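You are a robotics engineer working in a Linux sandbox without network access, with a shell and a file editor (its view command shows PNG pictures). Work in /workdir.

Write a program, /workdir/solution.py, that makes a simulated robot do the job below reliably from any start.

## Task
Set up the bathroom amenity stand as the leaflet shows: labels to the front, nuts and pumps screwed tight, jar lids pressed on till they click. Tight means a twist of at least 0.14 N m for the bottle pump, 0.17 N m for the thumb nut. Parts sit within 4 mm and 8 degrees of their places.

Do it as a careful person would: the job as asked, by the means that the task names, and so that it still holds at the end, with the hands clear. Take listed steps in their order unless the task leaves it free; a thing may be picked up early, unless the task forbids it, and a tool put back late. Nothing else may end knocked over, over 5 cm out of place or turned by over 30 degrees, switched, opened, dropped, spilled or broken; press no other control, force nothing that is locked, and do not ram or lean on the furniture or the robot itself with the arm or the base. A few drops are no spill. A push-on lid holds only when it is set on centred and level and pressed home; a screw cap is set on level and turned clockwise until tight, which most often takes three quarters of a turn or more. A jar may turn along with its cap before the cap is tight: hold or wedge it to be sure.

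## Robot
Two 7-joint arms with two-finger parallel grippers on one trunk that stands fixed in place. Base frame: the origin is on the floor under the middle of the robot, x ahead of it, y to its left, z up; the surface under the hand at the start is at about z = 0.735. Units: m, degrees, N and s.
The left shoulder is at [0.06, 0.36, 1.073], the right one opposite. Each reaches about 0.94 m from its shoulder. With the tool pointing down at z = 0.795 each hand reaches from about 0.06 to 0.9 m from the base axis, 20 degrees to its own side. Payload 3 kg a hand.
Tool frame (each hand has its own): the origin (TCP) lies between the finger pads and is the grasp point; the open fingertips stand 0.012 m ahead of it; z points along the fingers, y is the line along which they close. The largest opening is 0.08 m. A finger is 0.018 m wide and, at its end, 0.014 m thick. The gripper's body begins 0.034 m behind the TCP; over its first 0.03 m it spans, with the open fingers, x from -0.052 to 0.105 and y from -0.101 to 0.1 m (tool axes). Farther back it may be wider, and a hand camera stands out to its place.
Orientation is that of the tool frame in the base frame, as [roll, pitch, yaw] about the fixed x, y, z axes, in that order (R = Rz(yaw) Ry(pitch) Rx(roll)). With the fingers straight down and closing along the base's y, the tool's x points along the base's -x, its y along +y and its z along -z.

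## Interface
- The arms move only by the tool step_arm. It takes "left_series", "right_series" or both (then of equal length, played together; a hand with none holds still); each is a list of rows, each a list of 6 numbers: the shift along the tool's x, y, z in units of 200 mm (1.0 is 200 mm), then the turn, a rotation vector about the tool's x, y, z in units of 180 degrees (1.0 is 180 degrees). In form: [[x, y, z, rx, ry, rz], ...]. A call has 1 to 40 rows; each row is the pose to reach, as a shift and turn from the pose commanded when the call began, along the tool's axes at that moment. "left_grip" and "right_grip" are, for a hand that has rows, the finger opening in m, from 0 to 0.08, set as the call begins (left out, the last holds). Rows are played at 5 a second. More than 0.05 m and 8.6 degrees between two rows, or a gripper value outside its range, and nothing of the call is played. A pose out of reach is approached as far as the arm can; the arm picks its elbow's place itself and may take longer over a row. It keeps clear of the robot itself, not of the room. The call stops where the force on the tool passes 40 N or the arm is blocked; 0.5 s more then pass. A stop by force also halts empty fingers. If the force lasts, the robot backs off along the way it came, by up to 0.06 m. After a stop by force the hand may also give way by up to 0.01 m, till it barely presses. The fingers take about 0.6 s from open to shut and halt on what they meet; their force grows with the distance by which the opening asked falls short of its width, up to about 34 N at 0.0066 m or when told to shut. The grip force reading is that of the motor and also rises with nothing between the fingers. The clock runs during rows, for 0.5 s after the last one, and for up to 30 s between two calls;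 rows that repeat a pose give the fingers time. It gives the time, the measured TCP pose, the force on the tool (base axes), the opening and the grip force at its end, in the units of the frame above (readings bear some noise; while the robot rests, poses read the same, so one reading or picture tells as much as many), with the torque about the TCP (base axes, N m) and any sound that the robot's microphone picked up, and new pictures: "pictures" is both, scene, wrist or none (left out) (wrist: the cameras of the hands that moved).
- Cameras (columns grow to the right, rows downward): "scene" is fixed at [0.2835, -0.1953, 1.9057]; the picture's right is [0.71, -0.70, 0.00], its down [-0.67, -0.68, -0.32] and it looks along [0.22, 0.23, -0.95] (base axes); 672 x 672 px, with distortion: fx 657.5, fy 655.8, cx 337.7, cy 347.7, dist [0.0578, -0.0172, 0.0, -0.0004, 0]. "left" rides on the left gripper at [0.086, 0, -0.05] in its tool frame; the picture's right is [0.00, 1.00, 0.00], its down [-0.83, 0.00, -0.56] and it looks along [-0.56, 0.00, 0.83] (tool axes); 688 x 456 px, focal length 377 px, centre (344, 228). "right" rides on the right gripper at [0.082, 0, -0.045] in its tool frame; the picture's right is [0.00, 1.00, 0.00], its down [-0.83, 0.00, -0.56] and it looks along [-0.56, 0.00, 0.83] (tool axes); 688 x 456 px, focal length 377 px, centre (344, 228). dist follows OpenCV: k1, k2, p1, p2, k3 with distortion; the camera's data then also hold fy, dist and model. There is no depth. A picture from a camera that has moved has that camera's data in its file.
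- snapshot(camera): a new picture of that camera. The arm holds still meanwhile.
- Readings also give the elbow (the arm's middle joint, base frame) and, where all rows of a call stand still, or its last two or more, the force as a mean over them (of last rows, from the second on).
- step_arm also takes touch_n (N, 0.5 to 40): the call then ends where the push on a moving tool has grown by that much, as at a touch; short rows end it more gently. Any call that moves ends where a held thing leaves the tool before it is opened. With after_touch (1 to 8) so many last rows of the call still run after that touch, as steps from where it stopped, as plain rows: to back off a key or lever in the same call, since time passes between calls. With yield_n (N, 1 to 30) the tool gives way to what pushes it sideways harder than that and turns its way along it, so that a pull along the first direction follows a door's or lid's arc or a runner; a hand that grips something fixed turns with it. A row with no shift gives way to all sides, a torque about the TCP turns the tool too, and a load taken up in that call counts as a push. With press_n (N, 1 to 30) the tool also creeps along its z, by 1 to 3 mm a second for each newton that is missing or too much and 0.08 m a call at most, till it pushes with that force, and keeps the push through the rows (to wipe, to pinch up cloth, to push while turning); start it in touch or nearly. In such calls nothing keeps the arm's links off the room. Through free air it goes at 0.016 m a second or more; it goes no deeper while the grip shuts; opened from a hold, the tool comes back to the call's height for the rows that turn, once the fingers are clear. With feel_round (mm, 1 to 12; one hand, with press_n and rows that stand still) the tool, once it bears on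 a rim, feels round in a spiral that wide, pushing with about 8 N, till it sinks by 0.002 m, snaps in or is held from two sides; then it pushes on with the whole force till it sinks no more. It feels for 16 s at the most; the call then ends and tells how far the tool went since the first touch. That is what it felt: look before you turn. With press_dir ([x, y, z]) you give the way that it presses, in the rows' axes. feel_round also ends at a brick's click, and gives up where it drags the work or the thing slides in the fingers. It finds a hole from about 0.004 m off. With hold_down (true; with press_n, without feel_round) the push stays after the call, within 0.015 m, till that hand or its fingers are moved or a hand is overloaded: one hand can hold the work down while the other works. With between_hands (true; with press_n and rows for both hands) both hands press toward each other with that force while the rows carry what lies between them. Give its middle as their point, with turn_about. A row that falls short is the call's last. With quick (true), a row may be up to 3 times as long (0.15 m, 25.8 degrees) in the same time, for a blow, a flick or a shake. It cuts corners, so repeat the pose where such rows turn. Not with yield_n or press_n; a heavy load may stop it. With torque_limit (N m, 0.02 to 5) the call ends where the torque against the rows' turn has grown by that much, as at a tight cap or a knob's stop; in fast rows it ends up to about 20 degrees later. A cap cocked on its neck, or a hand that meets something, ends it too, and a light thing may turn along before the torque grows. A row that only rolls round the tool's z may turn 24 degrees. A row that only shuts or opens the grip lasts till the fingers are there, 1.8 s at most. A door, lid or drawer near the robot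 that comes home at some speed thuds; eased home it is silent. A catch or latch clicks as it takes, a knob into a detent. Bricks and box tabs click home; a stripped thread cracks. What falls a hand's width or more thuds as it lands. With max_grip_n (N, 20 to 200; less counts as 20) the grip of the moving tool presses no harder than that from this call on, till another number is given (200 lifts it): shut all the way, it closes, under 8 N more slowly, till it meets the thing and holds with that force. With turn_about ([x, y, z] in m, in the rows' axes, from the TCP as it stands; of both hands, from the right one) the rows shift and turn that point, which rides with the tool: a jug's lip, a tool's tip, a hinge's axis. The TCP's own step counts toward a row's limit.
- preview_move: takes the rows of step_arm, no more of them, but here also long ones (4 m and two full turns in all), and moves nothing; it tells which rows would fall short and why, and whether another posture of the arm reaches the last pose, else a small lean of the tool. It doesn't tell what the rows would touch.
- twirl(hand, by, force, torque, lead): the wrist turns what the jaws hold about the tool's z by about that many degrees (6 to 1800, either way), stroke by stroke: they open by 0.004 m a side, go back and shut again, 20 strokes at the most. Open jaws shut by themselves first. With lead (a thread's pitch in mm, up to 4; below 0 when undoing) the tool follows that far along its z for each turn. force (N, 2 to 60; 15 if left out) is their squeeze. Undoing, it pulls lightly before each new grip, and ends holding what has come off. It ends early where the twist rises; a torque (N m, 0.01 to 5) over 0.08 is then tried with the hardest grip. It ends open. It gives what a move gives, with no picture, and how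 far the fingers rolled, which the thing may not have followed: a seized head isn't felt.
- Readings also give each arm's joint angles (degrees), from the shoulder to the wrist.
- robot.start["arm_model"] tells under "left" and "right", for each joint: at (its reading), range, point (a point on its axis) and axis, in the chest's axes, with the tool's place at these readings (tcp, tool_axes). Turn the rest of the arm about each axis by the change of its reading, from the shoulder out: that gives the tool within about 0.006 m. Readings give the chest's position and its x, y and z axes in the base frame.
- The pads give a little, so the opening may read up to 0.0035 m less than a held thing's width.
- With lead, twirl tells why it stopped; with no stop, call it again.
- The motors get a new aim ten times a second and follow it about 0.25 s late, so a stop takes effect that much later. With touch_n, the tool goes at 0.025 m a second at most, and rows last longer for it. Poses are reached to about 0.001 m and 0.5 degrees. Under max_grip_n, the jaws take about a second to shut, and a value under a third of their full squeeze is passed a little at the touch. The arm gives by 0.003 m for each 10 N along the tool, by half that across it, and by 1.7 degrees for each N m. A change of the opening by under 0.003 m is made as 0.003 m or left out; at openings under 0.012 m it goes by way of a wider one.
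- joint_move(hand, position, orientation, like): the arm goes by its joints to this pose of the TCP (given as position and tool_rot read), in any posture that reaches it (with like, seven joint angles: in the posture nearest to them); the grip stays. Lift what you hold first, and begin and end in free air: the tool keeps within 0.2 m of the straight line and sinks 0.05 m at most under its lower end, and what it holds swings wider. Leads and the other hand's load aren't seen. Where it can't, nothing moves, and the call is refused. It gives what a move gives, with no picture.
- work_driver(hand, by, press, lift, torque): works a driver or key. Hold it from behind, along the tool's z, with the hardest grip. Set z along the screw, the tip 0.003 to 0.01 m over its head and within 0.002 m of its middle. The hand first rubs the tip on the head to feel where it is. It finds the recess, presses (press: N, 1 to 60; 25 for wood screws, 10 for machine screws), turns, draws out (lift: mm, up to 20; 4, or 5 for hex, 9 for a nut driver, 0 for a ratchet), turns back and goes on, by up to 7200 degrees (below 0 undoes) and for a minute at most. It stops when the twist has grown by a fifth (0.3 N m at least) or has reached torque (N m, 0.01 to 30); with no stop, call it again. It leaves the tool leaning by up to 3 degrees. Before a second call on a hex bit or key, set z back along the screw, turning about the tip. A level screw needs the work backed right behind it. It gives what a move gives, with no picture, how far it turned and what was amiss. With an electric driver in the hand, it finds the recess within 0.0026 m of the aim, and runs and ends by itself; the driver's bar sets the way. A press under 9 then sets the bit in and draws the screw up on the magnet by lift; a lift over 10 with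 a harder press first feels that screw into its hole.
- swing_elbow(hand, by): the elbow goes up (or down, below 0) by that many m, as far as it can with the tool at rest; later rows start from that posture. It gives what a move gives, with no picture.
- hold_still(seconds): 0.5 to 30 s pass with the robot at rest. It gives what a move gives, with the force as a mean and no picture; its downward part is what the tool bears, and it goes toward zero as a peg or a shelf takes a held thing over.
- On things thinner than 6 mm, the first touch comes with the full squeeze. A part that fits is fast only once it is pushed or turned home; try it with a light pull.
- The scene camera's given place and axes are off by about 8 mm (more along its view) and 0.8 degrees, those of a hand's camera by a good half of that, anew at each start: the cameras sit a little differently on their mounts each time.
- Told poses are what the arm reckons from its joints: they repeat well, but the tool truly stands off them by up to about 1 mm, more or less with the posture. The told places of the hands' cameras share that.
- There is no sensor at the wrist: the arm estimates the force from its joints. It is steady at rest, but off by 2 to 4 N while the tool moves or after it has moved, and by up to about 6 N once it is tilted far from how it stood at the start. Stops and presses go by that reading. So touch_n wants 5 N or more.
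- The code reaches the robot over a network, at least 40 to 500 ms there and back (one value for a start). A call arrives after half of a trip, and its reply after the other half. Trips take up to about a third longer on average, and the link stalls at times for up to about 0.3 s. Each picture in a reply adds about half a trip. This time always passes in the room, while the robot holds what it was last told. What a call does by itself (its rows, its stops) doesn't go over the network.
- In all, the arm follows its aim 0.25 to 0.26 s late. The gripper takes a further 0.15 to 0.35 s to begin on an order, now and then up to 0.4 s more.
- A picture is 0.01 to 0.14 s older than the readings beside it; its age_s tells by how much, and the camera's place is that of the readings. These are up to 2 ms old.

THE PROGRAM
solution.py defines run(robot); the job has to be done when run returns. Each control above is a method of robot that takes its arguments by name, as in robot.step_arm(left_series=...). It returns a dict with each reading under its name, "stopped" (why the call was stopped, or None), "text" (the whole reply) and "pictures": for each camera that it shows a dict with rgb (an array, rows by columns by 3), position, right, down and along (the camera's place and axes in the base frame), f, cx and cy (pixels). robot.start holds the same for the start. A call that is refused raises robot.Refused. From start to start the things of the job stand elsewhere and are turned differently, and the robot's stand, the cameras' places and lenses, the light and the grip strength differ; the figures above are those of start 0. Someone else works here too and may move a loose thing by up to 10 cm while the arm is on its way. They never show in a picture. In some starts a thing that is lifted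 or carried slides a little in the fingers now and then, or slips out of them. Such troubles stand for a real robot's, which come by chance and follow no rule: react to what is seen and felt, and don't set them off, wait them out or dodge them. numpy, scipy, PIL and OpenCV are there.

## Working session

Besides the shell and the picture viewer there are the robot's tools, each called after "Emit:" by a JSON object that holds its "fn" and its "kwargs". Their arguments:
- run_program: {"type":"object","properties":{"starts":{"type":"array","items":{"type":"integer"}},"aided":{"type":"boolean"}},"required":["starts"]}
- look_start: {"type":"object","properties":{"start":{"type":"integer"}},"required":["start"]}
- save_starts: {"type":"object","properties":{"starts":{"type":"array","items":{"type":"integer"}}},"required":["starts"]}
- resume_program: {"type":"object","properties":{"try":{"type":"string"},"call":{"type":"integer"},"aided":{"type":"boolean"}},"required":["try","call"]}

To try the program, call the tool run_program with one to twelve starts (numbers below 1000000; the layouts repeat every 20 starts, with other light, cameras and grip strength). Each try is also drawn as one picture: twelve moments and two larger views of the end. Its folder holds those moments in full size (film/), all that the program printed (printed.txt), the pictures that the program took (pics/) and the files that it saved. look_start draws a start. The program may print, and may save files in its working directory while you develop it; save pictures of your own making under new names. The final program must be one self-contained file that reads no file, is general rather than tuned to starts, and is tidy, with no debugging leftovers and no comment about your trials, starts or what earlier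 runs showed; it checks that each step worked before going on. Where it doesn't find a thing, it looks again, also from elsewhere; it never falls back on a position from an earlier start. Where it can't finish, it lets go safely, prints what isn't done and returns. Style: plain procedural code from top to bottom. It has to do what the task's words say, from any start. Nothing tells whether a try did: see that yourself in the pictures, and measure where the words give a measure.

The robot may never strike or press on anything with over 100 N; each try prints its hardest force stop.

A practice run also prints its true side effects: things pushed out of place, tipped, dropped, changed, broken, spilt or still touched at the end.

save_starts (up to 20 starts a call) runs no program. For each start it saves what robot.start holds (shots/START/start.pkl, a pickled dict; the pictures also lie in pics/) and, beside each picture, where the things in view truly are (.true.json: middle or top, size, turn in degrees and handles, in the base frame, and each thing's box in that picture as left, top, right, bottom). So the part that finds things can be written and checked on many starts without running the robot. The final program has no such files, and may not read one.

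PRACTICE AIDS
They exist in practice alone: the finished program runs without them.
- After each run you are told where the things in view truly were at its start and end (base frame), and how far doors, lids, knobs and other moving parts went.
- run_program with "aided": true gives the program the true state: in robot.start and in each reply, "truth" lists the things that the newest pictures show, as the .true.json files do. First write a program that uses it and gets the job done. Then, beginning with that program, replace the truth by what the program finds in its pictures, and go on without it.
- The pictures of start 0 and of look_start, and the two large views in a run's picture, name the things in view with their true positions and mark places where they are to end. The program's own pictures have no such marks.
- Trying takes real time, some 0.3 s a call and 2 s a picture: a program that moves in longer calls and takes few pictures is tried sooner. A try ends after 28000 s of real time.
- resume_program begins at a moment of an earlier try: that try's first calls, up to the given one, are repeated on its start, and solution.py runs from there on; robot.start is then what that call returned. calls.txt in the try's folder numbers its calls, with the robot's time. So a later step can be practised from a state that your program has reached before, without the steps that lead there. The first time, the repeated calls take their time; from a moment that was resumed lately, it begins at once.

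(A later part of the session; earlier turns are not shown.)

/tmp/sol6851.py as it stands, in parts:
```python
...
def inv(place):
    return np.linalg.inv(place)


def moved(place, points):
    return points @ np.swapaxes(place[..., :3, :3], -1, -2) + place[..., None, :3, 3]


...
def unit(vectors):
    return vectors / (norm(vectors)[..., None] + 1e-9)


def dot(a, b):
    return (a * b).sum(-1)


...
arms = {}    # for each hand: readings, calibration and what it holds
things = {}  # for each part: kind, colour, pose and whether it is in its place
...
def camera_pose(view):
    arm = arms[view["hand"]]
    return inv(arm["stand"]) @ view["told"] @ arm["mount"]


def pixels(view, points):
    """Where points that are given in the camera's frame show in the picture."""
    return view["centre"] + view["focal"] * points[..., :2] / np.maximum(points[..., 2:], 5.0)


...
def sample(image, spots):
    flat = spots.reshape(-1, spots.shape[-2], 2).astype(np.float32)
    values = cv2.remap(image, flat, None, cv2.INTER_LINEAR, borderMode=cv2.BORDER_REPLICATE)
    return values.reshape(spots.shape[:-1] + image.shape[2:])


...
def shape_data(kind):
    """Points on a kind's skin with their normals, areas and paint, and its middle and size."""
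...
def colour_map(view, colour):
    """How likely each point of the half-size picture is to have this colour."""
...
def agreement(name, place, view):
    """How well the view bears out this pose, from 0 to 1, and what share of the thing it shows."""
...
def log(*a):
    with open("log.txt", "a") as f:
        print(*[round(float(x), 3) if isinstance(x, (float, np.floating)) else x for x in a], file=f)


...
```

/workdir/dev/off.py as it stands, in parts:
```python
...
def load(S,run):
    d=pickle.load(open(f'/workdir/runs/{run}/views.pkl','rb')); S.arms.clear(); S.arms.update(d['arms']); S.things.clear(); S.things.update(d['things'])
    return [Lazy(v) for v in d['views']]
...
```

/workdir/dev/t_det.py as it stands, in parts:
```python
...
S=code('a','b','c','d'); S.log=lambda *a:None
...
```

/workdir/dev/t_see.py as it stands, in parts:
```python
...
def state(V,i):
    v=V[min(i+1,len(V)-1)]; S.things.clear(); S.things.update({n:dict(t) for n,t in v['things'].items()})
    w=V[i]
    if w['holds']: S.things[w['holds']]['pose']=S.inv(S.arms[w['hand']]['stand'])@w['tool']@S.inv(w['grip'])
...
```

```bash
cd /workdir; cat dev/off.py dev/t_loc.py dev/t_see.py dev/lg.sh
```

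```text
import sys,pickle,cv2,json,glob,numpy as np,importlib.util,os
os.chdir('/tmp')
sys.path[:0]=['/workdir/dev']
from mont import mont
def code(*parts):
    src=''.join(open(f).read() for p in parts for f in sorted(glob.glob(f'/workdir/src/{p}*.py')))+open('/workdir/src/z_dev.py').read()
    f=f'/tmp/sol{os.getpid()}.py'; open(f,'w').write(src); spec=importlib.util.spec_from_file_location('sol',f); m=importlib.util.module_from_spec(spec); spec.loader.exec_module(m); return m
def load(S,run):
    d=pickle.load(open(f'/workdir/runs/{run}/views.pkl','rb')); S.arms.clear(); S.arms.update(d['arms']); S.things.clear(); S.things.update(d['things'])
    return [Lazy(v) for v in d['views']]
class Lazy(dict):
    def __missing__(v,k):
        if k=='load': return (None,None)
        if k=='raw': return cv2.imdecode(v['png'],1)
        if k=='rgb':
            v['rgb']=cv2.GaussianBlur(v['raw'].astype(np.float32),(0,0),0.7); return v['rgb']
        raise KeyError(k)
NAMES={'tooth mug':'mug','cotton bud jar':'jar_b','cotton pad jar':'jar_p','soap dish':'dish','shampoo bottle':'bottle_o','shower gel bottle':'bottle_g','body lotion bottle':'bottle_p','thumb nut':'nut','soap bar':'soap','small sign':'sign','locking bar':'bar','bottle pump':'pump','jar lid':'lid'}
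MID=dict(mug=39,jar=26,dish=12,bottle=51,nut=8.5,soap=13,sign=37,bar=4,pump=-18,lid=8.75)
def truth(s):
    T={}
    for f in sorted(glob.glob(f'/workdir/shots/{s%20}/pics/*.true.json')):
        for o in json.load(open(f))['things']:
            if o['name'] in NAMES: T[(o['name'],tuple(o['centre']))]=o
    bar=[k[1] for k in T if k[0]=='locking bar']; pm=[k[1] for k in T if k[0]=='small sign']
    o0=np.r_[np.array(bar[0][:2])-[.155,0] if bar else np.array(pm[0][:2])-[.035,-.405],.735]
    L=[(NAMES[k[0]],(np.array(k[1])-o0)*1e3+([5,0,0] if 'pump' in k[0] else 0),o['yaw']+90,o['tilt']) for k,o in T.items() if k[0]!='jar lid']
    return L+[('lid',np.array([-60,y,17.75]),0,0) for y in(-245,-320)]
"""t_loc.py run pattern [fell]: redo the logged locates with the present code"""
from off import *
import re,time
S=code(*'abcdef'); L=[]; S.log=lambda *a:L.append(a)
run,pat=sys.argv[1:3]; V=load(S,run); G={p[0]:p for p in S.PARTS}
for line in open(f'/workdir/runs/{run}/log.txt'):
    m=re.match(r'located (.*?) (-?[\d.]+) (True|False) \d+ (.*) views \[(.*)\]',line)
    if not m or not re.search(pat,m[1]): continue
    n=m[1]; ids=list(map(int,m[5].split(','))); W=[V[i] for i in ids]
    S.things.clear(); S.things.update({k:dict(t,colour=G[k][2],goal=S.pose(*G[k][3]),fell=len(sys.argv)>3) for k,t in W[-1]['things'].items()})
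    t=S.things[n]; t0=time.time(); L.clear()
    if t['pose'] is None: continue
    mark,p=S.search(n,W,S.around(S.middle_of(t['kind'],t['pose'])),[t['pose']]); sure=None
    if mark>.45: p,sure=S.turned_right(n,p,W)
    old=np.array(m[4].strip('[]').split(),float) if m[4]!='None' else None
    print(n,ids,'old',m[2],None if old is None else old.round(1),'new',round(mark,2),sure,None if p is None else S.as_step(p).round(1),[l[2:] for l in L if l[0]=='way up'] or '',f'{time.time()-t0:.1f}s',flush=True)
    for v in W: v.pop('rgb',0); v.pop('colours',0); v.pop('root',0)
"""t_see.py run name view[:size] ... : crops with the outline believed in the NEXT view's state"""
from t_det import *
def state(V,i):
    v=V[min(i+1,len(V)-1)]; S.things.clear(); S.things.update({n:dict(t) for n,t in v['things'].items()})
    w=V[i]
    if w['holds']: S.things[w['holds']]['pose']=S.inv(S.arms[w['hand']]['stand'])@w['tool']@S.inv(w['grip'])
if __name__=='__main__':
    ims=[]
    for spec in sys.argv[1:]:
        run,name,ids=spec.split(':'); V=load(S,run)
        for i in map(int,ids.split(',')): state(V,i); ims.append(crop(V[i],name,260))
    mont(ims,4)
#!/bin/bash
# lg.sh run from-pattern nlines [q]
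f=/workdir/runs/$1/log.txt; n=$(grep -n -m1 -E "$2" $f | cut -d: -f1); n=$((n+${5:-0}))
if [ "$4" = q ]; then sed -n "${n},$((n+$3))p" $f | sed -e 's/ F \[[^]]*\]//' -e 's/wNone //' -e 's/  */ /g' | cut -c1-${W:-190}
else sed -n "${n},$((n+$3))p" $f | grep -v '^  e' | sed -e 's/ q \[[^]]*\] model [-0-9]* [-0-9]*//' -e 's/wNone //' -e 's/\[ *-\?0\.0\?1\? *-\?0\.0\?1\? *-1\. *\]//' -e 's/  */ /g' -e 's/; the commanded.*//' -e 's/stopped in row/STOP/' | cut -c1-${W:-170}; fi
```

```bash
cd /workdir; grep -v "^  [ce]" runs/013_start130/log.txt | sed -n '/===== shampoo bottle/,/===== shower/p' | head -40 | cut -c1-230; echo; grep -v "^  [ce]" runs/013_start139/log.txt | sed -n '/===== right mug/,$p' | head -12 | cut -c1-230; dev/lg.sh 013_start139 "plan right mug" 22
```

```text
===== shampoo bottle 242.6
label shampoo bottle [ 0.    0.   -2.52 -0.44]
label shampoo bottle [ 0.    0.   -2.84 -0.44]
label shampoo bottle [ 0.   -1.09 -3.52 -0.44]
located shampoo bottle 0.923 True 4 [   7.69  445.67   21.72 -102.81  -39.45 -102.8 ] views [29, 30, 31, 32]
offset shampoo bottle 340.72 4.818 150.641
plan shampoo bottle left relay 7.401 grip [ 10.    -0.    22.   127.28  -0.   127.28] askew [-0.  0.  0.] 44.0 62.0 62.0 to [-227.57  -84.89   21.99   90.73  -52.38   90.73]
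before grasp shampoo bottle 0.683 1.0 [-0.2   0.14 -0.05] [0.18 0.03 0.16] view 33
in hand shampoo bottle 0.976 0.976 [0.65 0.34 0.16 0.06 0.27 0.08] view 34
lowered shampoo bottle 0.636
label shampoo bottle [ 0.   -0.94 -1.65  0.  ]
label shampoo bottle [ 0.   -0.95 -2.47  0.  ]
label shampoo bottle [ 0.   -0.95 -2.39 -0.96]
located shampoo bottle 0.848 True 4 [-228.03  -84.24   21.99   90.75  -52.37   90.75] views [35, 36, 37, 38]
offset shampoo bottle 333.344 5.09 138.613
plan shampoo bottle right relay 7.226 grip [  0.     0.    95.    68.88  -0.   166.3 ] askew [-0.  0. -0.] 21.4 39.4 39.4 to [-280.     36.02    0.      0.      0.      0.  ]
before grasp shampoo bottle 0.359 1.0 [ 0.03  0.07 -0.09] [-0.13  0.22 -0.05] view 39
TROUBLE shampoo bottle it has been moved
label shampoo bottle [ 0.    0.   -0.78 -0.46]
label shampoo bottle [ 0.   -1.01 -2.06 -0.45]
located shampoo bottle 0.832 True 3 [-228.33  -84.27   22.16   90.67  -52.43   90.68] views [40, 41, 42]
offset shampoo bottle 333.608 5.264 138.54
plan shampoo bottle right relay 8.725 grip [  0.     0.    95.    68.88  -0.   166.3 ] askew [-0.  0. -0.] 21.4 39.4 39.4 to [-280.     36.02    0.      0.      0.      0.  ]
before grasp shampoo bottle 0.363 1.0 [0.   0.06 0.02] [ 0.37  0.15 -0.15] view 43
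TROUBLE shampoo bottle it has been moved
label shampoo bottle [ 0.    0.   -0.75 -0.41]
label shampoo bottle [ 0.   -1.02 -2.02 -0.41]
located shampoo bottle 0.811 True 3 [-228.47  -84.21   22.11   90.6   -52.5    90.61] views [44, 45, 46]
offset shampoo bottle 333.689 5.209 138.472
plan shampoo bottle right relay 10.225 grip [  0.     0.    95.    68.88  -0.   166.3 ] askew [-0.  0. -0.] 21.4 39.4 39.4 to [-280.     36.02    0.      0.      0.      0.  ]
before grasp shampoo bottle 0.356 1.0 [0.03 0.07 0.11] [ 0.53  0.18 -0.1 ] view 47
TROUBLE shampoo bottle it has been moved
label shampoo bottle [ 0.    0.   -0.75 -0.42]
label shampoo bottle [ 0.   -1.03 -2.03 -0.41]
located shampoo bottle 0.798 True 3 [-228.29  -84.1    22.17   90.55  -52.54   90.56] views [48, 49, 50]
offset shampoo bottle 333.478 5.265 138.429
plan shampoo bottle right relay 11.725 grip [  0.     0.    95.    68.88  -0.   166.3 ] askew [-0.  0. -0.] 21.4 39.4 39.4 to [-280.     36.02    0.      0.      0.      0.  ]
before grasp shampoo bottle 0.352 1.0 [0.01 0.06 0.18] [ 0.08  0.1  -0.11] view 51
TROUBLE shampoo bottle it has been moved
label shampoo bottle [ 0.    0.   -0.76 -0.42]

===== right mug 1584.8
located right mug 0.953 True 2 [ 167.41 -329.27    8.85    0.      0.    -23.13] views [135, 136]
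offset right mug 459.337 -8.052 0.004
plan right mug right final 0.956 grip [  0.     0.    77.    -7.85   2.1  149.82] askew [0. 0. 0.] 57.0 75.0 75.0 to [-45.   78.   16.9   0.    0.  -15. ]
before grasp right mug 0.699 1.0 [-0.02  0.02  0.  ] [-0.09  0.15 -0.07] view 137
TROUBLE right mug it can't be lifted
located right mug 0.199 False 3 None views [139, 140, 141]
stock right mug 0.488 [-125.97  294.14   25.72   85.56   54.35  -88.6 ]
TROUBLE right mug it isn't to be seen
stock right mug 0.482 [-125.66  294.26   25.69   85.71   54.22  -88.75]
TROUBLE right mug it isn't to be seen
stock right mug 0.519 [-126.05  294.44   25.72   85.56   54.35  -88.6 ]
plan right mug right final 0.956 grip [ 0. 0. 77. -7.85 2.1 149.82] askew [0. 0. 0.] 57.0 75.0 75.0 to [-45. 78. 16.9 0. 0. -15. ]
 c631 r t1604.9 n15 w75.0 [ 167.5 -329.4 169.9] [ 0.06 -0.09 -0.99] W 75.0 F [2.9, -0.9, -0.6] 
 c632 r t1607.3 n2 [ 167.1 -329.1 146.4] [ 0.06 -0.09 -0.99] W 75.0 F [2.2, 0.0, 0.7] 
before grasp right mug 0.699 1.0 [-0.02 0.02 0. ] [-0.09 0.15 -0.07] view 137
 c633 r t1609.0 n4 [ 167.5 -328.9 127.5] [ 0.06 -0.09 -0.99] W 75.0 F [0.8, -1.4, 0.2] 
 c634 r t1612.9 n16 {'touch_n': 9} [ 167.7 -329.1 86.7] [ 0.06 -0.08 -0.99] W 75.0 F [1.6, 0.4, 0.4] 
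 c635 r t1614.7 n1 w0 {'max_grip_n': 200} [ 167.7 -329.3 86.8] [ 0.06 -0.08 -0.99] W 55.4 F [2.2, 0.8, 0.1] 
 c636 r t1616.2 n14 {'touch_n': 14} [ 167.5 -329.3 107.7] [ 0.06 -0.08 -0.99] W 45.4 F [1.6, 0.3, 0.8] STOP 5 (right hand): the held thing left the tool
 c637 r t1619.4 n13 {'touch_n': 9} [ 167.6 -329. 86.9] [ 0.06 -0.08 -0.99] W 0.0 F [0.0, -2.0, 0.9] 
 c638 r t1625.1 n1 w75.0 [ 167.4 -328.9 86.8] [ 0.06 -0.08 -0.99] W 20.2 F [0.3, 0.0, -0.5] 
 c639 r t1628.8 n14 {'touch_n': 11} [ 167.3 -329.8 146.7] [ 0.06 -0.08 -0.99] W 20.2 F [-0.4, 0.9, -1.7] 
TROUBLE right mug it can't be lifted
 c640 r t1630.3 n3 [ 167.5 -329.5 146.7] [ 0.06 -0.08 -0.99] W 20.2 F [1.8, 0.3, -0.5] 
 c641 r t1633.9 n14 {'touch_n': 20} [ 166.8 -329. 206.7] [ 0.06 -0.08 -0.99] W 20.4 F [-0.7, -0.1, -1.9] 
 c642 r t1635.0 n2 w80 [ 192.4 -371. 199.5] W 20.4 F [-1.4, 1.4, -1.4] 
 c643 r t1636.1 n2 [ 192.7 -371.8 199.4] W 20.4 F [-1.2, -0.7, -0.7] 
 c644 r t1639.5 n13 w80 [ 120.6 -345.5 198.5] W 20.4 F [-0.3, -0.8, -1.3] 
 c645 r t1642.6 n2 [ 121.5 -345.4 199.9] W 20.4 F [-0.2, -1.2, -2.1] 
 c646 r t1648.8 n11 w80 [ 143.1 -286.6 199.4] W 20.4 F [0.3, 0.0, -2.3] 
 c647 r t1651.2 n2 [ 143.2 -286. 200.3] W 20.4 F [0.3, -0.1, -1.9] 
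```

```bash
cd /workdir; cat runs/01[1-3]*/log.txt | grep "^before grasp" | sed -E 's/before grasp (.*) ([0-9.]+) ([0-9.]+) \[.*/\2 \3 \1/' | sort -n | head -40 | column -c 200; python dev/t_crop.py 2>&1 | head -3; cat dev/t_crop.py; python dev/t_see.py "013_start130:shampoo bottle:35,36,38,39"
```

```text
Traceback (most recent call last):
  File "/workdir/dev/t_crop.py", line 7, in <module>
    mont(ims,4)
"""t_crop.py run:name:ids ... raw crops without outline"""
from t_see import *
ims=[]
for spec in sys.argv[1:]:
    run,name,ids=spec.split(':'); V=load(S,run)
    for i in map(int,ids.split(',')): state(V,i+1); ims.append(crop(V[i],name,300,show=False))
mont(ims,4)bash: column: command not found
```

View /tmp/a.png

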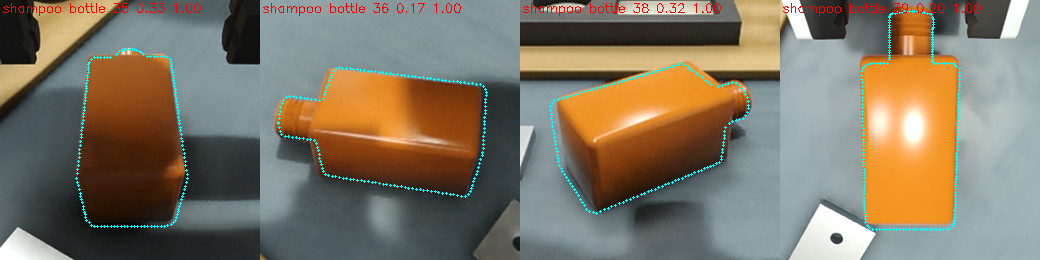

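```bash
cd /workdir; cat runs/01[1-3]*/log.txt | grep "^before grasp" | sed -E 's/before grasp ([^0-9]*) ([0-9.]+) ([0-9.]+) \[.*/\2 \3 \1/' | sort -n | head -44 | paste - - - - ; cat dev/t_det.py | head -20; cat > /tmp/t.py <<'E'
import sys; sys.path.insert(0,'/workdir/dev')
from t_see import *
V=load(S,'013_start130')
for i in (35,36,38,39):
    state(V,i); v=V[i]; n='shampoo bottle'; p=S.things[n]['pose']; d=S.shape_data('bottle'); cam=S.camera_pose(v)
    skin=S.moved(p,d['points']); sp=S.pixels(v,S.moved(S.inv(cam),skin)); w=S.dot(d['normals']@p[:3,:3].T,S.unit(cam[:3,3]-skin))>.5
    c=S.sample(v['rgb'],sp[w]); L=np.log(c*S.arms[v['hand']]['gain']+6); t=L[:,:2]-L[:,1:]
    print(i,v['hand'],S.arms[v['hand']]['gain'],np.percentile(c,[20,50,80],0).round().tolist(),np.percentile(np.c_[t,L.mean(1)],[20,50,80],0).round(2).tolist(),d['white'][w].mean(),{k:round(float(S.sample(S.colour_map(v,k),sp[w]/2).mean()),2) for k in ('orange','brass','tan','yellow')},S.agreement(n,p,v))
E
python /tmp/t.py
```

```text
0.0 1.0 right thumb nut	0.027 1.0 left thumb nut	0.03 1.0 pink jar	0.187 0.291 pink jar
0.253 0.84 sign	0.348 1.0 shampoo bottle	0.349 1.0 shampoo bottle	0.351 1.0 shampoo bottle
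0.352 1.0 shampoo bottle	0.356 1.0 shampoo bottle	0.356 1.0 shampoo bottle	0.359 1.0 shampoo bottle
0.359 1.0 shampoo bottle	0.362 1.0 shampoo bottle	0.363 1.0 shampoo bottle	0.363 1.0 shampoo bottle
0.366 0.342 pink jar	0.366 1.0 shampoo bottle	0.366 1.0 shampoo bottle	0.367 1.0 shampoo bottle
0.371 1.0 shampoo bottle	0.375 0.267 pink jar	0.425 0.459 pink jar	0.476 1.0 soap
0.495 1.0 soap	0.5 0.898 soap dish	0.529 0.633 sign	0.53 1.0 left mug
0.531 0.612 locking bar	0.533 1.0 soap dish	0.535 1.0 right mug	0.541 0.838 shower gel pump
0.542 1.0 left mug	0.548 0.453 pink jar	0.552 0.453 pink jar	0.555 0.447 pink jar
0.558 1.0 shampoo bottle	0.571 1.0 left mug	0.572 0.438 pink jar	0.575 0.448 pink jar
0.582 0.916 soap dish	0.582 1.0 soap dish	0.591 1.0 left mug	0.591 1.0 right mug
from off import *
import time
S=code('a','b','c','d'); S.log=lambda *a:None
PARTS=[('bottle_o','orange'),('bottle_g','green'),('bottle_p','purple'),('jar_p','pink'),('jar_b','blue'),('soap','yellow'),('sign','teal'),('lid_1','tan'),('lid_2','tan'),('nut_1','brass'),('nut_2','brass'),('pump_1','black'),('pump_2','black'),('pump_3','black'),('bar','white'),('mug_1','white'),('mug_2','white'),('dish','white')]
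def prep(run):
    V=load(S,run)
    for h in S.arms:
        S.arms[h].setdefault('gain',np.ones(3,np.float32))
        if run<'009': S.balance_white(h,[v for v in V[:13] if v['hand']==h])
        elif run<'010':
            W=[v for v in V[1:] if v['hand']==h]; S.arms[h]['stand']=S.pose(*S.arms[h]['stand'][:2,3],735); S.arms[h]['mount']=np.eye(4)
            S.calibrate(h,W[:5]+W[15:],(20,16,12,8,5,3,2,2))
    return V
def draw(v,names=None):
    im=np.clip(v['raw']*1.2,0,255).astype(np.uint8)
    for n,t in S.things.items():
        if t['pose'] is None or (names and n not in names): continue
        P,N,_=S.outline(v,t['kind'],t['pose'],S.screens(v,n))
        for u in S.pixels(v,S.moved(S.inv(S.camera_pose(v))@t['pose'],P)): cv2.circle(im,(int(round(u[0])),int(round(u[1]))),0,(255,0,0),1)
    return im
35 left [0.9  0.92 0.94] [[62.0, 28.0, 8.0], [110.0, 51.0, 19.0], [145.0, 78.0, 28.0]] [[0.56, 0.81, 3.41], [0.61, 0.91, 3.97], [0.69, 1.01, 4.25]] 0.0 {'orange': 0.85, 'brass': 0.01, 'tan': 0.14, 'yellow': 0.0} (np.float64(0.33295687760141596), 1.0)
36 left [0.9  0.92 0.94] [[103.0, 47.0, 14.0], [134.0, 63.0, 18.0], [210.0, 125.0, 39.0]] [[0.46, 0.81, 3.84], [0.61, 1.04, 4.01], [0.7, 1.15, 4.57]] 0.0 {'orange': 0.66, 'brass': 0.12, 'tan': 0.16, 'yellow': 0.0} (np.float64(0.174388178525029), 1.0)
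38 left [0.9  0.92 0.94] [[89.0, 49.0, 18.0], [160.0, 88.0, 29.0], [224.0, 137.0, 39.0]] [[0.45, 0.71, 3.89], [0.48, 1.01, 4.32], [0.63, 1.16, 4.65]] 0.0 {'orange': 0.5, 'brass': 0.33, 'tan': 0.09, 'yellow': 0.0} (np.float64(0.3199033215448158), 1.0)
39 right [0.85 0.87 0.88] [[234.0, 141.0, 35.0], [241.0, 146.0, 41.0], [248.0, 164.0, 109.0]] [[0.32, 0.38, 4.59], [0.46, 1.11, 4.66], [0.47, 1.26, 4.95]] 0.0 {'orange': 0.13, 'brass': 0.49, 'tan': 0.11, 'yellow': 0.0} (np.float64(0.19566955162833885), 1.0)
```

```bash
cd /workdir; grep -v "^  [ce]" runs/013_start135/log.txt | sed -n "/===== pink jar's lid/,/===== right mug/p" | cut -c1-200;  grep -v "^  [ce]" runs/013_start135/log.txt | sed -n "/===== soap [0-9]/,\$p" | grep -v "^stand seen\|^stock" | cut -c1-200 | awk '!/^inspect/ || /jar|soap|mug|sign/' | head -48
```

```text
===== pink jar's lid 1488.9
located pink jar's lid 0.827 True 2 [ -62.24 -320.45    8.67    0.      0.    -21.81] views [133, 134]
offset pink jar's lid 270.997 -53.726 0.004
plan pink jar's lid right final 0.0 grip [  0.   0.  19.   0.   0. -15.] askew [0. 0. 0.] 44.5 62.5 62.5 to [-45.  -50.   62.4   0.    0.   60. ]
before grasp pink jar's lid 0.937 1.0 [ 0.05  0.05 -0.  ] [-1.    0.99 -0.3 ] view 135
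TROUBLE pink jar's lid the fingers didn't find it
located pink jar's lid 0.909 True 2 [ -49.38 -225.21    8.71    0.     -0.      0.97] views [136, 137]
located pink jar's lid 0.89 True 2 [ -48.17 -224.91    8.68    0.      0.      6.23] views [138, 139]
offset pink jar's lid 174.937 -53.72 0.004
plan pink jar's lid right final 0.0 grip [ 0.  0. 19.  0.  0. 90.] askew [0. 0. 0.] 44.5 62.5 62.5 to [-45.  -50.   62.4   0.    0.  -45. ]
before grasp pink jar's lid 0.814 1.0 [0.03 0.02 0.01] [-0.2   0.39 -0.13] view 140
in hand pink jar's lid 0.46 0.46 [-0.48  0.07  0.27  0.42  0.09  0.07] view 141
stand seen [-0.02  0.63 -0.15  0.07 -0.03 -0.01] 68 0.281
base pink jar 0.927 0.67 [-0.27 -0.47 -0.02]
lowered pink jar's lid 1.388
located pink jar's lid 0.969 True 2 [-45.33 -49.95  63.08  -0.    -0.   -46.02] views [142, 143]
stand seen [ 0.19  0.51 -0.32  0.12 -0.05  0.03] 67 0.178
stand seen [-0.58  0.49 -0.68 -0.01  0.03 -0.01] 128 0.121
offset pink jar's lid 0.46 0.681 0.004
press 14 92.832  snap
press 22 92.732  snap
located pink jar's lid 0.998 True 2 [-44.72 -50.48  63.19   0.     0.   -48.13] views [144, 145]
stand seen [ 0.26 -0.35 -0.14  0.03 -0.05 -0.01] 81 0.125
stand seen [ 0.15 -0.31 -0.3   0.01  0.02 -0.05] 93 0.093
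offset pink jar's lid 0.202 0.792 0.006
===== right mug 1598.0
===== soap 1851.6
located soap 1.12 True 2 [-214.63 -445.09   -0.67   -0.      0.     54.65] views [171, 172]
offset soap 355.91 -25.766 54.65
plan soap right final 2.584 grip [ 0.   0.  24.5  0.   0.   0. ] askew [0. 0. 0.] 56 74 61.0 to [ -45.  -132.2   30.4    0.     0.     0. ]
before grasp soap 1.0 1.0 [-0.02  0.01  0.04] [ 0.34 -0.04 -0.56] view 173
in hand soap 0.933 0.933 [-0.5   0.05  0.65 -0.06 -0.09  0.27] view 174
lowered soap 0.619
located soap 1.001 True 2 [ -44.1  -132.28   24.15    1.17   -1.13    0.05] views [175, 176]
offset soap 3.583 -0.949 1.631
plan soap right relay 8.195 grip [ 0.  0. 18.  0.  0. 90.] askew [0. 0. 0.] 36 41.0 54 to [-205.    142.96    0.      0.      0.   -120.  ]
before grasp soap 0.696 0.833 [0.01 0.02 0.08] [0.26 2.41 0.19] view 177
TROUBLE soap the fingers met something
located soap 0.956 True 2 [ -43.3  -135.29   24.86   -0.      0.     -0.11] views [178, 179]
offset soap 5.993 -0.239 0.09
plan soap right relay 9.533 grip [-1.18  0.   23.51  0.    1.49  0.  ] askew [-6.7  -0.   -9.56] 56 80 74 to [-205.    140.02    0.      0.     -0.      0.  ]
before grasp soap 0.938 0.973 [-0.05 -0.07  0.18] [-0.19 -0.58  0.1 ] view 180
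lowered soap 7.933
located soap 0.664 True 2 [-200.94  140.19    0.06   -0.     -0.     -4.05] views [182, 183]
offset soap 313.872 -25.039 4.048
plan soap right final 2.219 grip [  0.    0.   24.5   0.    0.  180. ] askew [0. 0. 0.] 56 74 61.0 to [ -45.  -132.2   30.4    0.     0.   180. ]
before grasp soap 0.495 1.0 [-0.01 -0.02 -0.06] [-0.35 -3.26 -0.2 ] view 184
in hand soap 0.933 0.933 [-0.06  0.31  0.29 -0.09  0.18 -0.12] view 185
lowered soap 0.093
located soap 0.911 True 2 [ -44.96 -134.29   25.23    0.     -0.    179.53] views [186, 187]
offset soap 3.295 0.13 0.453
inspect sign [[0.48, 0.67], [0.21, 0.67]]
inspect blue jar [[0.18, 0.28], [0.09, 0.31]]
inspect pink jar [[0.38, 0.31], [0.03, 0.22]]
inspect blue jar's lid [[0.13, 1.0], [0.13, 1.0], [0.09, 0.91]]
inspect pink jar's lid [[0.06, 0.82], [0.24, 0.94], [0.13, 0.94]]
inspect right mug [[0.11, 0.88], [0.14, 0.88], [0.23, 0.78]]
inspect left mug [[0.1, 0.83], [0.16, 0.79]]
inspect soap dish [[0.29, 0.61]]
inspect soap [[0.52, 0.84], [0.64, 0.71]]
===== blue jar 2076.9
located blue jar 0.757 True 2 [-44.41   5.73  16.74   0.01   0.   -62.17] views [191, 192]
offset blue jar 6.293 -0.163 0.007
TROUBLE blue jar no grip has room
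located blue jar 0.684 True 2 [-44.28   6.13  16.9    1.     0.29 -58.89] views [193, 194]
offset blue jar 5.912 -0.001 0.996
TROUBLE blue jar no grip has room
located blue jar 0.665 True 2 [-44.35   6.44  16.82   1.1   -0.02 -35.26] views [195, 196]
offset blue jar 5.598 -0.078 1.085
TROUBLE blue jar no grip has room
located blue jar 0.691 True 2 [-43.98   6.02  16.61   0.9   -0.29 -20.67] views [197, 198]
offset blue jar 6.062 -0.294 0.941
TROUBLE blue jar no grip has room
located blue jar 0.721 True 2 [-44.48   6.43  16.71   1.05   0.28 -33.4 ] views [199, 200]
```

```bash
cd /workdir; for s in 122 123 130 136 138; do grep "^inspect" runs/013_start$s/log.txt | grep -E "jar|soap|mug|sign" | sed 's/inspect //' | tr -d ' ' | xargs -d'\n'; done
```

```text
sign[[0.07,0.67],[0.08,0.65]] bluejar[[0.38,0.25],[0.61,0.28]] pinkjar[[0.34,0.3],[0.29,0.23]] bluejar'slid[[0.18,1.0],[0.45,1.0],[0.52,0.91]] pinkjar'slid[[0.55,0.96],[0.56,0.96],[0.11,0.58]] rightmug[[0.26,0.89],[0.25,0.88],[0.43,0.82]] leftmug[[0.4,0.84],[0.56,0.78]] soapdish[[0.28,0.83],[0.53,0.62]] soap[[0.74,1.0],[0.87,0.96]]
sign[[0.24,0.68],[0.42,0.68]] bluejar[[0.17,0.28],[0.34,0.26]] pinkjar[[0.13,0.3],[0.03,0.16],[0.18,0.26]] bluejar'slid[[0.13,1.0],[0.32,1.0],[0.29,0.93]] pinkjar'slid[[0.09,0.75],[0.37,0.92],[0.26,0.94]] rightmug[[0.13,0.89],[0.17,0.88],[0.53,0.84]] leftmug[[0.21,0.84],[0.26,0.76]] soapdish[[0.4,0.83],[0.52,0.72]] soap[[0.65,1.0],[0.69,0.71]]
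sign[[0.06,0.69],[0.23,0.69]] bluejar[[0.17,0.25]] pinkjar[[0.16,0.29],[0.41,0.3]] bluejar'slid[[0.25,1.0],[0.23,1.0],[0.45,0.93]] pinkjar'slid[[0.21,1.0],[0.49,0.97],[0.03,0.35]] rightmug[[0.25,0.89],[0.37,0.83],[0.66,0.84]] leftmug[[0.35,0.84],[0.5,0.44]] soapdish[[0.3,0.92],[0.2,0.78]] soap[[0.92,1.0],[0.79,0.72]]
sign[[0.46,0.68],[0.45,0.63]] bluejar[[0.17,0.2],[0.18,0.3],[0.38,0.3]] pinkjar[[0.12,0.32],[0.22,0.24]] bluejar'slid[[0.16,1.0],[0.34,1.0],[0.24,0.94]] pinkjar'slid[[0.25,0.94],[0.25,0.93],[0.06,0.66]] rightmug[[0.2,0.88],[0.3,0.88],[0.51,0.83]] leftmug[[0.29,0.85],[0.36,0.77]] soapdish[[0.45,0.83],[0.33,0.68]] soap[[0.71,1.0],[0.48,0.78]]
sign[[0.15,0.68],[0.04,0.68]] bluejar[[0.59,0.26],[0.43,0.26],[0.27,0.27]] pinkjar[[0.29,0.3],[0.32,0.24]] bluejar'slid[[0.24,1.0],[0.56,1.0],[0.58,0.91]] pinkjar'slid[[0.43,0.91],[0.17,0.74],[0.53,0.94]] rightmug[[0.3,0.89],[0.3,0.88],[0.42,0.84]] leftmug[[0.45,0.83],[0.52,0.81]] soapdish[] soap[[0.54,1.0],[0.8,0.7]]
```

```bash
cd /workdir; for s in 122 123 130 135 136 138; do echo == $s; grep -v "^  [ce]" runs/013_start$s/log.txt | sed -n "/===== right mug/,/^inspect/p" | grep  "^stand seen\|^=====\|^offset\|TROUB" | sed -e 's/stand seen//' -e 's/  */ /g' | awk '/^ ?\[/{gsub(/[][]/,""); printf "(%s %s %s n%s m%s) ",$1,$2,$6,$7,$8; next}{printf "|%s| ",$0}' | cut -c1-1500; echo; done
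```

```text
== 122
|===== right mug 1918.4| |offset right mug 479.157 -8.085 0.004| (0.92 -0.19 0.02 n51 m0.283) (1. -0.03 0.03 n60 m0.364) (0.11 -0.14 0.01 n73 m0.123) |offset right mug 0.73 -0.204 0.005| |===== left mug 1982.2| |offset left mug 446.646 -8.214 0.004| |offset left mug 0.718 0.209 0.007| |===== soap dish 2042.2| |offset soap dish 139.521 -10.812 13.86| (-0.35 0.93 0.05 n35 m0.199) |offset soap dish 1.115 -0.2 0.289| |===== soap 2102.4| |offset soap 298.769 -16.281 77.372| (-0.36 0.21 0.03 n31 m0.077) (-0. 3.6 -0.04 n49 m0.131) |offset soap 3.395 -0.234 0.708| |TROUBLE soap the fingers met something| (-0.17 -1.45 -0.01 n37 m0.228) (0.32 2.19 -0.09 n32 m0.259) |offset soap 3.496 -0.146 0.713| |TROUBLE soap the fingers met something| (3.2 -2.31 0.17 n40 m0.16) (-0.12 -1.97 0.06 n36 m0.096) |offset soap 2.713 -0.178 1.021| 

== 123
|===== right mug 1584.7| |offset right mug 477.841 -7.832 0.007| (0.22 -0.17 0.07 n50 m0.316) (0.46 -0.2 0.04 n56 m0.288) (0.38 -0.18 0.05 n62 m0.263) |offset right mug 0.276 0.254 0.006| |===== left mug 1650.9| |offset left mug 466.953 -8.029 0.006| (3.6 -0.15 -0.35 n33 m0.801) |offset left mug 0.256 0.17 0.008| |===== soap dish 1708.8| |offset soap dish 373.347 -16.898 23.961| (3.13 0.96 0.06 n48 m0.418) |offset soap dish 0.975 0.028 0.085| |===== soap 1806.2| |offset soap 308.9 -17.122 14.952| (1.24 -0.18 -0.01 n32 m0.168) (-1.1 3.6 -0.16 n51 m0.427) |offset soap 1.566 0.12 1.6| 

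== 130
|===== right mug 2162.8| |offset right mug 573.82 8.992 87.998| |offset right mug 130.799 8.633 88.014| |offset right mug 131.903 -16.163 0.658| (-0.72 -0.71 0.03 n51 m0.15) (0.03 -0.51 0.15 n51 m0.282) (-0.33 0.04 -0.01 n92 m0.197) |offset right mug 0.137 0.233 0.006| |===== left mug 2367.1| |offset left mug 433.079 -7.746 0.005| (-0.95 -0.03 -0.15 n30 m0.101) (0.95 0.17 0.05 n52 m0.296) |offset left mug 1.616 0.401 0.008| |===== soap dish 2426.2| |offset soap dish 397.201 -8.276 0.235| (-2.64 0.1 -0.15 n47 m1.125) |offset soap dish 0.567 0.169 0.349| |===== soap 2481.2| |offset soap 318.981 -19.292 77.427| (-2.34 -0.42 -0.22 n31 m0.449) (0.13 4.96 -0.09 n54 m0.354) |offset soap 1.813 0.268 2.074| 

== 135
|===== right mug 1598.0| |offset right mug 497.836 -8.642 0.006| (0.7 0.08 0.04 n46 m0.328) (1.02 0.08 0.04 n47 m0.253) (0.69 -0. 0.01 n69 m0.116) |offset right mug 0.649 -0.025 0.006| |===== left mug 1657.1| |offset left mug 434.532 -8.16 0.004| |offset left mug 0.541 0.122 0.005| |===== soap dish 1712.4| |offset soap dish 317.058 -11.135 13.244| (-0.86 -0.32 -0.23 n34 m1.928) (3.2 0.47 0.15 n53 m0.718) |offset soap dish 3.808 6.016 14.377| (-1.05 -1.3 -0.12 n45 m0.719) (2.71 0.45 0.28 n51 m0.393) |offset soap dish 1.502 -0.85 0.546| |===== soap 1851.6| |offset soap 355.91 -25.766 54.65| (-1.33 0.84 0.08 n31 m0.065) (-0.93 4.83 -0.11 n56 m0.406) |offset soap 3.583 -0.949 1.631| |TROUBLE soap the fingers met something| (0.27 5.31 -0.05 n31 m0.251) (-0.16 -2.07 -0.29 n37 m1.329) |offset soap 5.993 -0.239 0.09| |offset soap 313.872 -25.039 4.048| (0.1 2.39 -0.03 n53 m0.439) |offset soap 3.295 0.13 0.453| 

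== 136
|===== right mug 1619.0| |offset right mug 473.794 -8.187 0.005| (0.2 -0.22 0.09 n56 m0.303) (0.52 -0.04 0.04 n55 m0.297) (0.05 0.02 -0.01 n76 m0.152) |offset right mug 0.834 0.101 0.004| |===== left mug 1673.7| |offset left mug 466.434 -8.156 0.005| (-0.18 -0.35 -0.07 n34 m0.765) (3.09 0.07 -0.12 n38 m0.966) |offset left mug 0.387 0.178 0.004| |===== soap dish 1723.3| |offset soap dish 398.215 -8.069 0.006| (-2.46 -0.66 0.1 n31 m0.275) (3. 0.45 0.17 n50 m0.355) |offset soap dish 0.533 0.109 0.146| |===== soap 1803.7| |offset soap 318.197 -20.793 87.409| (2.28 0.83 0.01 n31 m0.083) (-0.61 4.15 -0.15 n51 m0.154) |offset soap 1.634 0.964 4.148| 

== 138
|===== right mug 1530.6| |offset right mug 531.233 -7.852 0.005| (0.5 0.14 -0.02 n53 m0.311) (0.75 0.43 0.03 n54 m0.362) (0.57 0.27 0.06 n57 m0.202) |offset right mug 0.924 -0.014 0.005| |===== left mug 1588.2| |offset left mug 469.003 -7.89 0.004| |offset left mug 0.428 -0.024 0.007| |===== soap dish 1639.5| |offset soap dish 397.553 -8.169 0.22| (3.85 0.16 0.06 n48 m0.494) |offset soap dish 1.089 6.446 14.434| |offset soap dish 273.396 -17.069 29.584| |offset soap dish 3.519 -0.075 0.057| |offset soap dish 4.621 6.792 13.641| |offset soap dish 3.74 -0.096 0.402| (1.18 0.36 0.15 n46 m0.347) |offset soap dish 3.399 6.817 14.712| |offset soap dish 3.92 6.215 15.3| |TROUBLE soap dish it can't be lifted| (0.49 -0.24 -0.09 n47 m0.533) (-0.57 -0.17 0.12 n37 m0.091) |offset soap dish 17.369 11.345 1.057| |offset soap dish 299.083 -17.264 0.604| |TROUBLE soap dish the fingers met something| |offset soap dish 338.362 -17.141 2.635| (1.25 0.47 0.1 n38 m0.201) |offset soap dish 2.542 -0.141 0.418| |===== soap 2391.9| |offset soap 297.492 -16.1 44.081| (-1.62 4.89 -0.16 n58 m0.92) |offset soap 0.614 0.074 0.383| 
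```

```bash
cd /workdir; grep -v "^  [ce]" runs/013_start122/log.txt | sed -n "/===== left thumb/,/===== shower gel pump/p" | grep -v "^stand seen\|^stock" | sed -e 's/  */ /g' | cut -c1-170
```

```text
===== left thumb nut 655.1
located left thumb nut 1.072 True 2 [-55.76 400.81 8.96 0. -0. 14.96] views [63, 64]
offset left thumb nut 263.812 -97.035 0.004
plan left thumb nut left final 0.0 grip [ 0. 0. 14.5 -0. -0. -120. ] askew [0. 0. 0.] 23 41 41 to [ 45. 157. 112.4 0. 0. 0. ]
before grasp left thumb nut 0.027 1.0 [ 0. -0. 0.01] [-2.13 -0.61 0.03] view 65
TROUBLE left thumb nut it has been moved
located left thumb nut 0.975 True 2 [-92.74 361.87 8.86 -0. 0. 44.08] views [66, 67]
located left thumb nut 1.079 True 2 [-92.87 361.62 9.02 0. -0. 40.6 ] views [68, 69]
offset left thumb nut 246.732 -96.985 0.005
plan left thumb nut left final 0.007 grip [ 0. 0. 14.5 0. 0. -60. ] askew [ 0. 0. -0.] 23 41 41 to [ 45. 157. 112.4 0. 0. 0. ]
before grasp left thumb nut 0.84 1.0 [-0.06 0.03 0. ] [ 0.16 -0.03 0.01] view 70
in hand left thumb nut 0.905 0.905 [-0.06 0.31 0.21 0.07 0.12 -0.03] view 71
lowered left thumb nut -1.472
start thread 152
located left thumb nut 0.95 True 2 [ 44.57 157.17 111.01 -2.07 -1.88 -148.48] views [72, 73]
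offset left thumb nut 0.412 5.009 2.074
before grasp left thumb nut 0.866 1.0 [-0.03 -0.01 -0. ] [0.03 0.11 0.04] view 74
stroke left thumb nut False 245.101 0.0 2105.641 0
stroke left thumb nut False 244.7 0.601 1860.54 0
stroke left thumb nut False 245.7 1.9 1615.84 0
stroke left thumb nut False 244.5 2.1 1370.139 0
stroke left thumb nut False 244.9 3.101 1125.639 0
stroke left thumb nut False 245.001 4.0 880.739 0
stroke left thumb nut False 244.9 4.3 635.739 0
stroke left thumb nut False 245.201 5.2 390.839 0
stroke left thumb nut True 93.9 6.2 145.638 0
stroke left thumb nut True 0.8 6.101 51.738 1
stroke left thumb nut True 3.1 6.101 21.738 2
located left thumb nut 0.94 True 2 [ 44.76 156.92 105.02 0. 0. 1.66] views [75, 76]
offset left thumb nut 0.366 -0.978 0.004
===== right thumb nut 869.6
located right thumb nut 1.065 True 2 [-55.16 344.95 9.01 -0. -0. 44.61] views [77, 78]
offset right thumb nut 429.784 -96.988 0.004
plan right thumb nut left relay 1.016 grip [ 0. 0. 14.5 0. 0. 0. ] askew [0. 0. 0.] 23 41 41 to [-240. 2.34 0. 0. 0. -30. ]
before grasp right thumb nut 0.857 1.0 [-0. 0.03 -0.03] [-0.06 0.26 0.12] view 79
in hand right thumb nut 0.908 0.908 [ 0.6 -0.05 0.44 0.09 0.31 -0.01] view 80
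lowered right thumb nut -0.123
located right thumb nut 0.993 True 2 [-240.02 2.18 -0.05 0. 0. -26.28] views [81, 82]
offset right thumb nut 294.772 -106.047 0.004
plan right thumb nut right final 0.142 grip [ 0. 0. 14.5 0. 0. 60. ] askew [0. 0. 0.] 23 41 41 to [ 45. -73. 112.4 0. 0. 0. ]
before grasp right thumb nut 0.839 1.0 [-0.14 0.03 0.03] [0.11 0.1 0.05] view 83
in hand right thumb nut 0.864 0.864 [ 0.14 -0.24 -0.18 -0.14 0.73 0.03] view 84
lowered right thumb nut -1.284
start thread 144
located right thumb nut 0.933 True 2 [ 44.85 -73.63 110.51 -0. 0. -141.39] views [85, 86]
offset right thumb nut 0.131 4.512 0.004
before grasp right thumb nut 0.779 1.0 [ 0.06 -0.05 0. ] [ 0.18 -0.25 0.07] view 87
stroke right thumb nut False 245.2 0.0 1937.803 0
stroke right thumb nut False 245.1 0.8 1692.603 0
stroke right thumb nut False 245.2 1.5 1447.504 0
stroke right thumb nut False 244.5 1.6 1202.304 0
stroke right thumb nut False 244.8 3.8 957.804 0
stroke right thumb nut False 245.4 3.0 713.004 0
stroke right thumb nut False 245.1 4.6 467.603 0
stroke right thumb nut False 244.6 4.8 222.503 0
stroke right thumb nut True 64.999 5.1 -22.097 0
stroke right thumb nut True 38.6 5.2 -87.096 1
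stroke right thumb nut True 1.8 5.1 -125.696 2
located right thumb nut 0.972 True 2 [ 45.58 -73.28 104.94 -0. 0. -9.04] views [88, 89]
offset right thumb nut 0.305 -1.063 0.004
===== shampoo pump 1105.4
located shampoo pump 0.845 True 2 [143.9 383.65 89.9 0. -0. -12.35] views [90, 91]
offset shampoo pump 293.795 -17.104 0.004
plan shampoo pump left final 0.911 grip [ 0. 0. 17.5 0. 0. 45. ] askew [0. 0. 0.] 30 48 48 to [ 45. 107. 116.5 0. 0. 0. ]
before grasp shampoo pump 0.759 0.778 [ 0.1 -0.05 0.13] [ 0.16 0.05 -0.19] view 92
in hand shampoo pump 0.749 0.749 [ 0.07 -0.1 0.06 -0.01 -0.27 0.06] view 93
base shampoo bottle 0.94 0.324 [-1.11 0.16 -0. ]
lowered shampoo pump -0.597
start thread 184
located shampoo pump 0.886 True 2 [ 45.11 107.94 114.66 0. 0. -162.06] views [94, 95]
offset shampoo pump 0.148 7.66 0.004
before grasp shampoo pump 0.947 0.781 [-0.04 -0.02 1.04] [ 0.04 0.02 -0.1 ] view 96
stroke shampoo pump False 180.1 0.0 1002.63 0
stroke shampoo pump False 179.9 1.801 822.531 0
stroke shampoo pump False 180.001 2.8 642.631 0
stroke shampoo pump False 180.101 4.199 462.63 0
stroke shampoo pump False 179.698 5.3 282.529 0
stroke shampoo pump True 9.1 6.999 102.831 0
stroke shampoo pump True 8.0 6.6 72.831 1
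stroke shampoo pump True 8.5 6.601 42.831 2
located shampoo pump 0.761 True 2 [ 45.05 106.7 107.03 -0. -0. 29.35] views [97, 98]
offset shampoo pump 0.119 0.031 0.005
===== shower gel pump 1267.1
```

```bash
cd /workdir; for s in 122 123 130 135 136 138 139; do echo "== $s"; grep  "^stroke\|^start thread\|^felt\|^=====.*\(nut\|pump\)" runs/013_start$s/log.txt | sed -E -e 's/^stroke [a-z ]*(True|False) ([-0-9]+)[.0-9]* .*/\1\2/' -e 's/False//' -e 's/True/T/' -e 's/===== ([a-z]+) .*(nut|pump).*/\n\1-\2:/' -e 's/start thread /s/' -e 's/felt [a-z ]* ([-0-9.]+).*/felt\1/' | tr '\n' ' '; echo; done; for s in 122 123 130 135 136 138 139; do grep "^lowered" runs/013_start$s/log.txt | awk '{printf "%s:%.1f ", substr($(NF-1),1,4), $NF}'; echo; done
```

```text
== 122
 left-nut: s152 245 244 245 244 244 245 244 245 T93 T0 T3  right-nut: s144 245 245 245 244 244 245 245 244 T64 T38 T1  shampoo-pump: s184 180 179 180 180 179 T9 T8 T8  shower-pump: s184 180 179 179 180 179 T7 T10 T8  body-pump: s88 180 179 179 179 180 T87 T9 T9 felt0.964 
== 123
 left-nut: s96 245 245 245 245 244 245 245 245 T98 T33 112 T1 T1 T1  right-nut: s144 245 245 244 245 244 244 244 245 T29 T103 T44 67 T2 T41 T0  shampoo-pump: s88 180 179 180 180 180 T87 T9 T9  shower-pump: s72 179 180 180 179 179 T96 T19 T16  body-pump: s40 180 180 179 180 179 T158 T9 T6 felt-1.778 felt4.768 felt3.54 felt3.99 
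== 130
 left-nut: s96 245 244 245 245 245 244 245 244 T174 T5 65 245 T138 105 245  right-nut: s112 245 245 244 244 245 244 245 244 T158 85 245 244 T28 T2 214  shampoo-pump: s88 180 180 179 180 179 179  shower-pump: s88 180 180 179 179 180 T94 T17 T25  body-pump: s96 180 179 180 179 180 T92 T70 T18 
== 135
 left-nut: s104 245 245 245 244 244 245 245 244 T39 T89 T30  right-nut: s152 245 245 245 244 245 244 244 245 T62 T31 T8  shampoo-pump: s176 180 179 179 179 180 T8 T8 T13  shower-pump: s104 180 179 180 179 180 T74 T20 T21  body-pump: s40 180 T49 130 179 180 180 T152 26 T22 T28 T7 felt3.48 felt5.433 felt-0.363 felt0.067 felt12.182 felt0.477 felt0.776 felt0.226 felt0.465 felt-0.024 felt-0.192 
== 136
 left-nut: s96 245 245 244 244 245 244 245 245 T128 T37 T1  right-nut: s160 245 244 245 245 244 244 245 244 T57 T5 181 T15 T46 T2  shampoo-pump: s80 179 180 179 179 180 T105 T4 T8  shower-pump: s184 180 179 180 179 179 T8 T11 T6  body-pump: s88 180 179 179 180 179 T87 T6 T23 felt5.726 
== 138
 left-nut: s96 244 245 244 245 245 244 244 245 T112 132 T65 T-0 T0  right-nut: s40 244 245 244 244 245 245 245 244 T189 T1 T1  shampoo-pump: s176 179 180 179 180 179 T8 T22 T7  shower-pump: s88 179 180 180 180 179 T135 T8 T8  body-pump: s48 180 179 180 180 179 T134 T16 T7 felt6.033 felt2.267 felt1.111 felt4.306 felt0.994 felt8.359 felt8.823 felt7.278 felt5.399 felt3.327 felt3.552 felt4.869 felt4.509 felt1.257 felt1.077 
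== 139
 left-nut: s96 245 244 245 245 245 245 244 244 T129 T39 75 T69 175 244 T28 T89  right-nut: s112 245 245 244 245 244 245 244 245 T110 T8 125 T28 T1 215 T28 216  shampoo-pump: s184 179 180 179 180 179 T20 T8 T7  shower-pump: s88 180 179 180 179 179 T105 T5 T22  body-pump: s184 180 179 179 180 T179 T15 T8 
bar:0.4 bott:0.3 bott:-0.1 bott:8.5 bott:1.0 bott:0.5 bar:-1.0 nut:-1.5 nut:-0.1 nut:-1.3 pump:-0.6 pump:-0.6 pump:-0.2 sign:-0.8 jar:0.2 jar:-0.6 lid:0.6 lid:0.2 mug:-0.3 mug:-0.2 dish:11.2 soap:-0.6 
bar:1.9 bott:-0.3 bott:0.1 bott:-0.3 bar:-0.7 nut:-1.4 nut:0.3 nut:-0.9 pump:0.1 pump:0.5 pump:-0.2 sign:10.2 jar:-0.4 jar:-0.7 lid:0.8 lid:0.6 mug:-0.0 mug:0.2 dish:11.1 dish:10.9 dish:11.4 dish:0.5 soap:0.0 
bar:0.5 bott:0.6 bott:0.8 bott:0.3 bar:-0.7 nut:-1.1 nut:-1.0 pump:-4.4 pump:0.6 pump:0.3 sign:-0.5 jar:-0.5 jar:-0.4 lid:0.6 lid:1.3 mug:-0.3 mug:0.2 mug:-0.2 mug:-0.2 dish:0.5 soap:-0.4 
bar:-0.0 bott:-0.0 bott:0.5 bott:-0.1 bar:-0.5 nut:-0.8 nut:-0.7 nut:-1.4 pump:-1.3 pump:0.6 pump:-0.2 sign:2.2 jar:0.2 jar:-0.1 lid:0.6 lid:1.4 mug:-0.2 mug:0.4 dish:10.8 dish:9.3 dish:9.6 soap:0.6 soap:7.9 soap:0.1 jar:11.8 jar:12.7 jar:12.5 jar:12.8 jar:12.4 jar:12.2 jar:12.0 jar:12.3 
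bar:2.8 bott:0.5 bott:1.3 bott:-0.7 bott:0.3 bott:1.0 bar:-0.7 nut:-0.8 nut:0.2 nut:-0.7 pump:-0.4 pump:-0.1 pump:0.4 sign:0.5 jar:-0.2 jar:-0.9 lid:0.4 lid:1.2 mug:-0.1 mug:0.5 dish:6.1 dish:1.6 soap:0.5 
bar:2.1 bott:0.4 bott:-0.3 bott:-0.0 bar:-0.4 nut:-1.3 nut:0.1 nut:-0.7 pump:-0.4 pump:0.0 pump:-0.4 sign:-0.8 jar:-0.5 jar:-0.4 lid:0.6 lid:1.1 mug:-0.2 mug:0.5 dish:9.7 dish:11.1 dish:-0.5 dish:11.3 dish:1.2 dish:10.3 dish:10.4 dish:11.5 dish:11.1 dish:11.7 dish:11.7 dish:11.8 dish:7.5 dish:8.5 dish:8.7 dish:8.7 dish:5.0 dish:11.4 soap:-0.1 
bar:0.2 bott:0.7 bott:0.2 bott:0.0 bar:-0.7 nut:-1.0 nut:-0.7 pump:-0.9 pump:0.2 pump:0.4 sign:-0.0 jar:-0.5 jar:-0.6 lid:1.4 lid:0.5 
```

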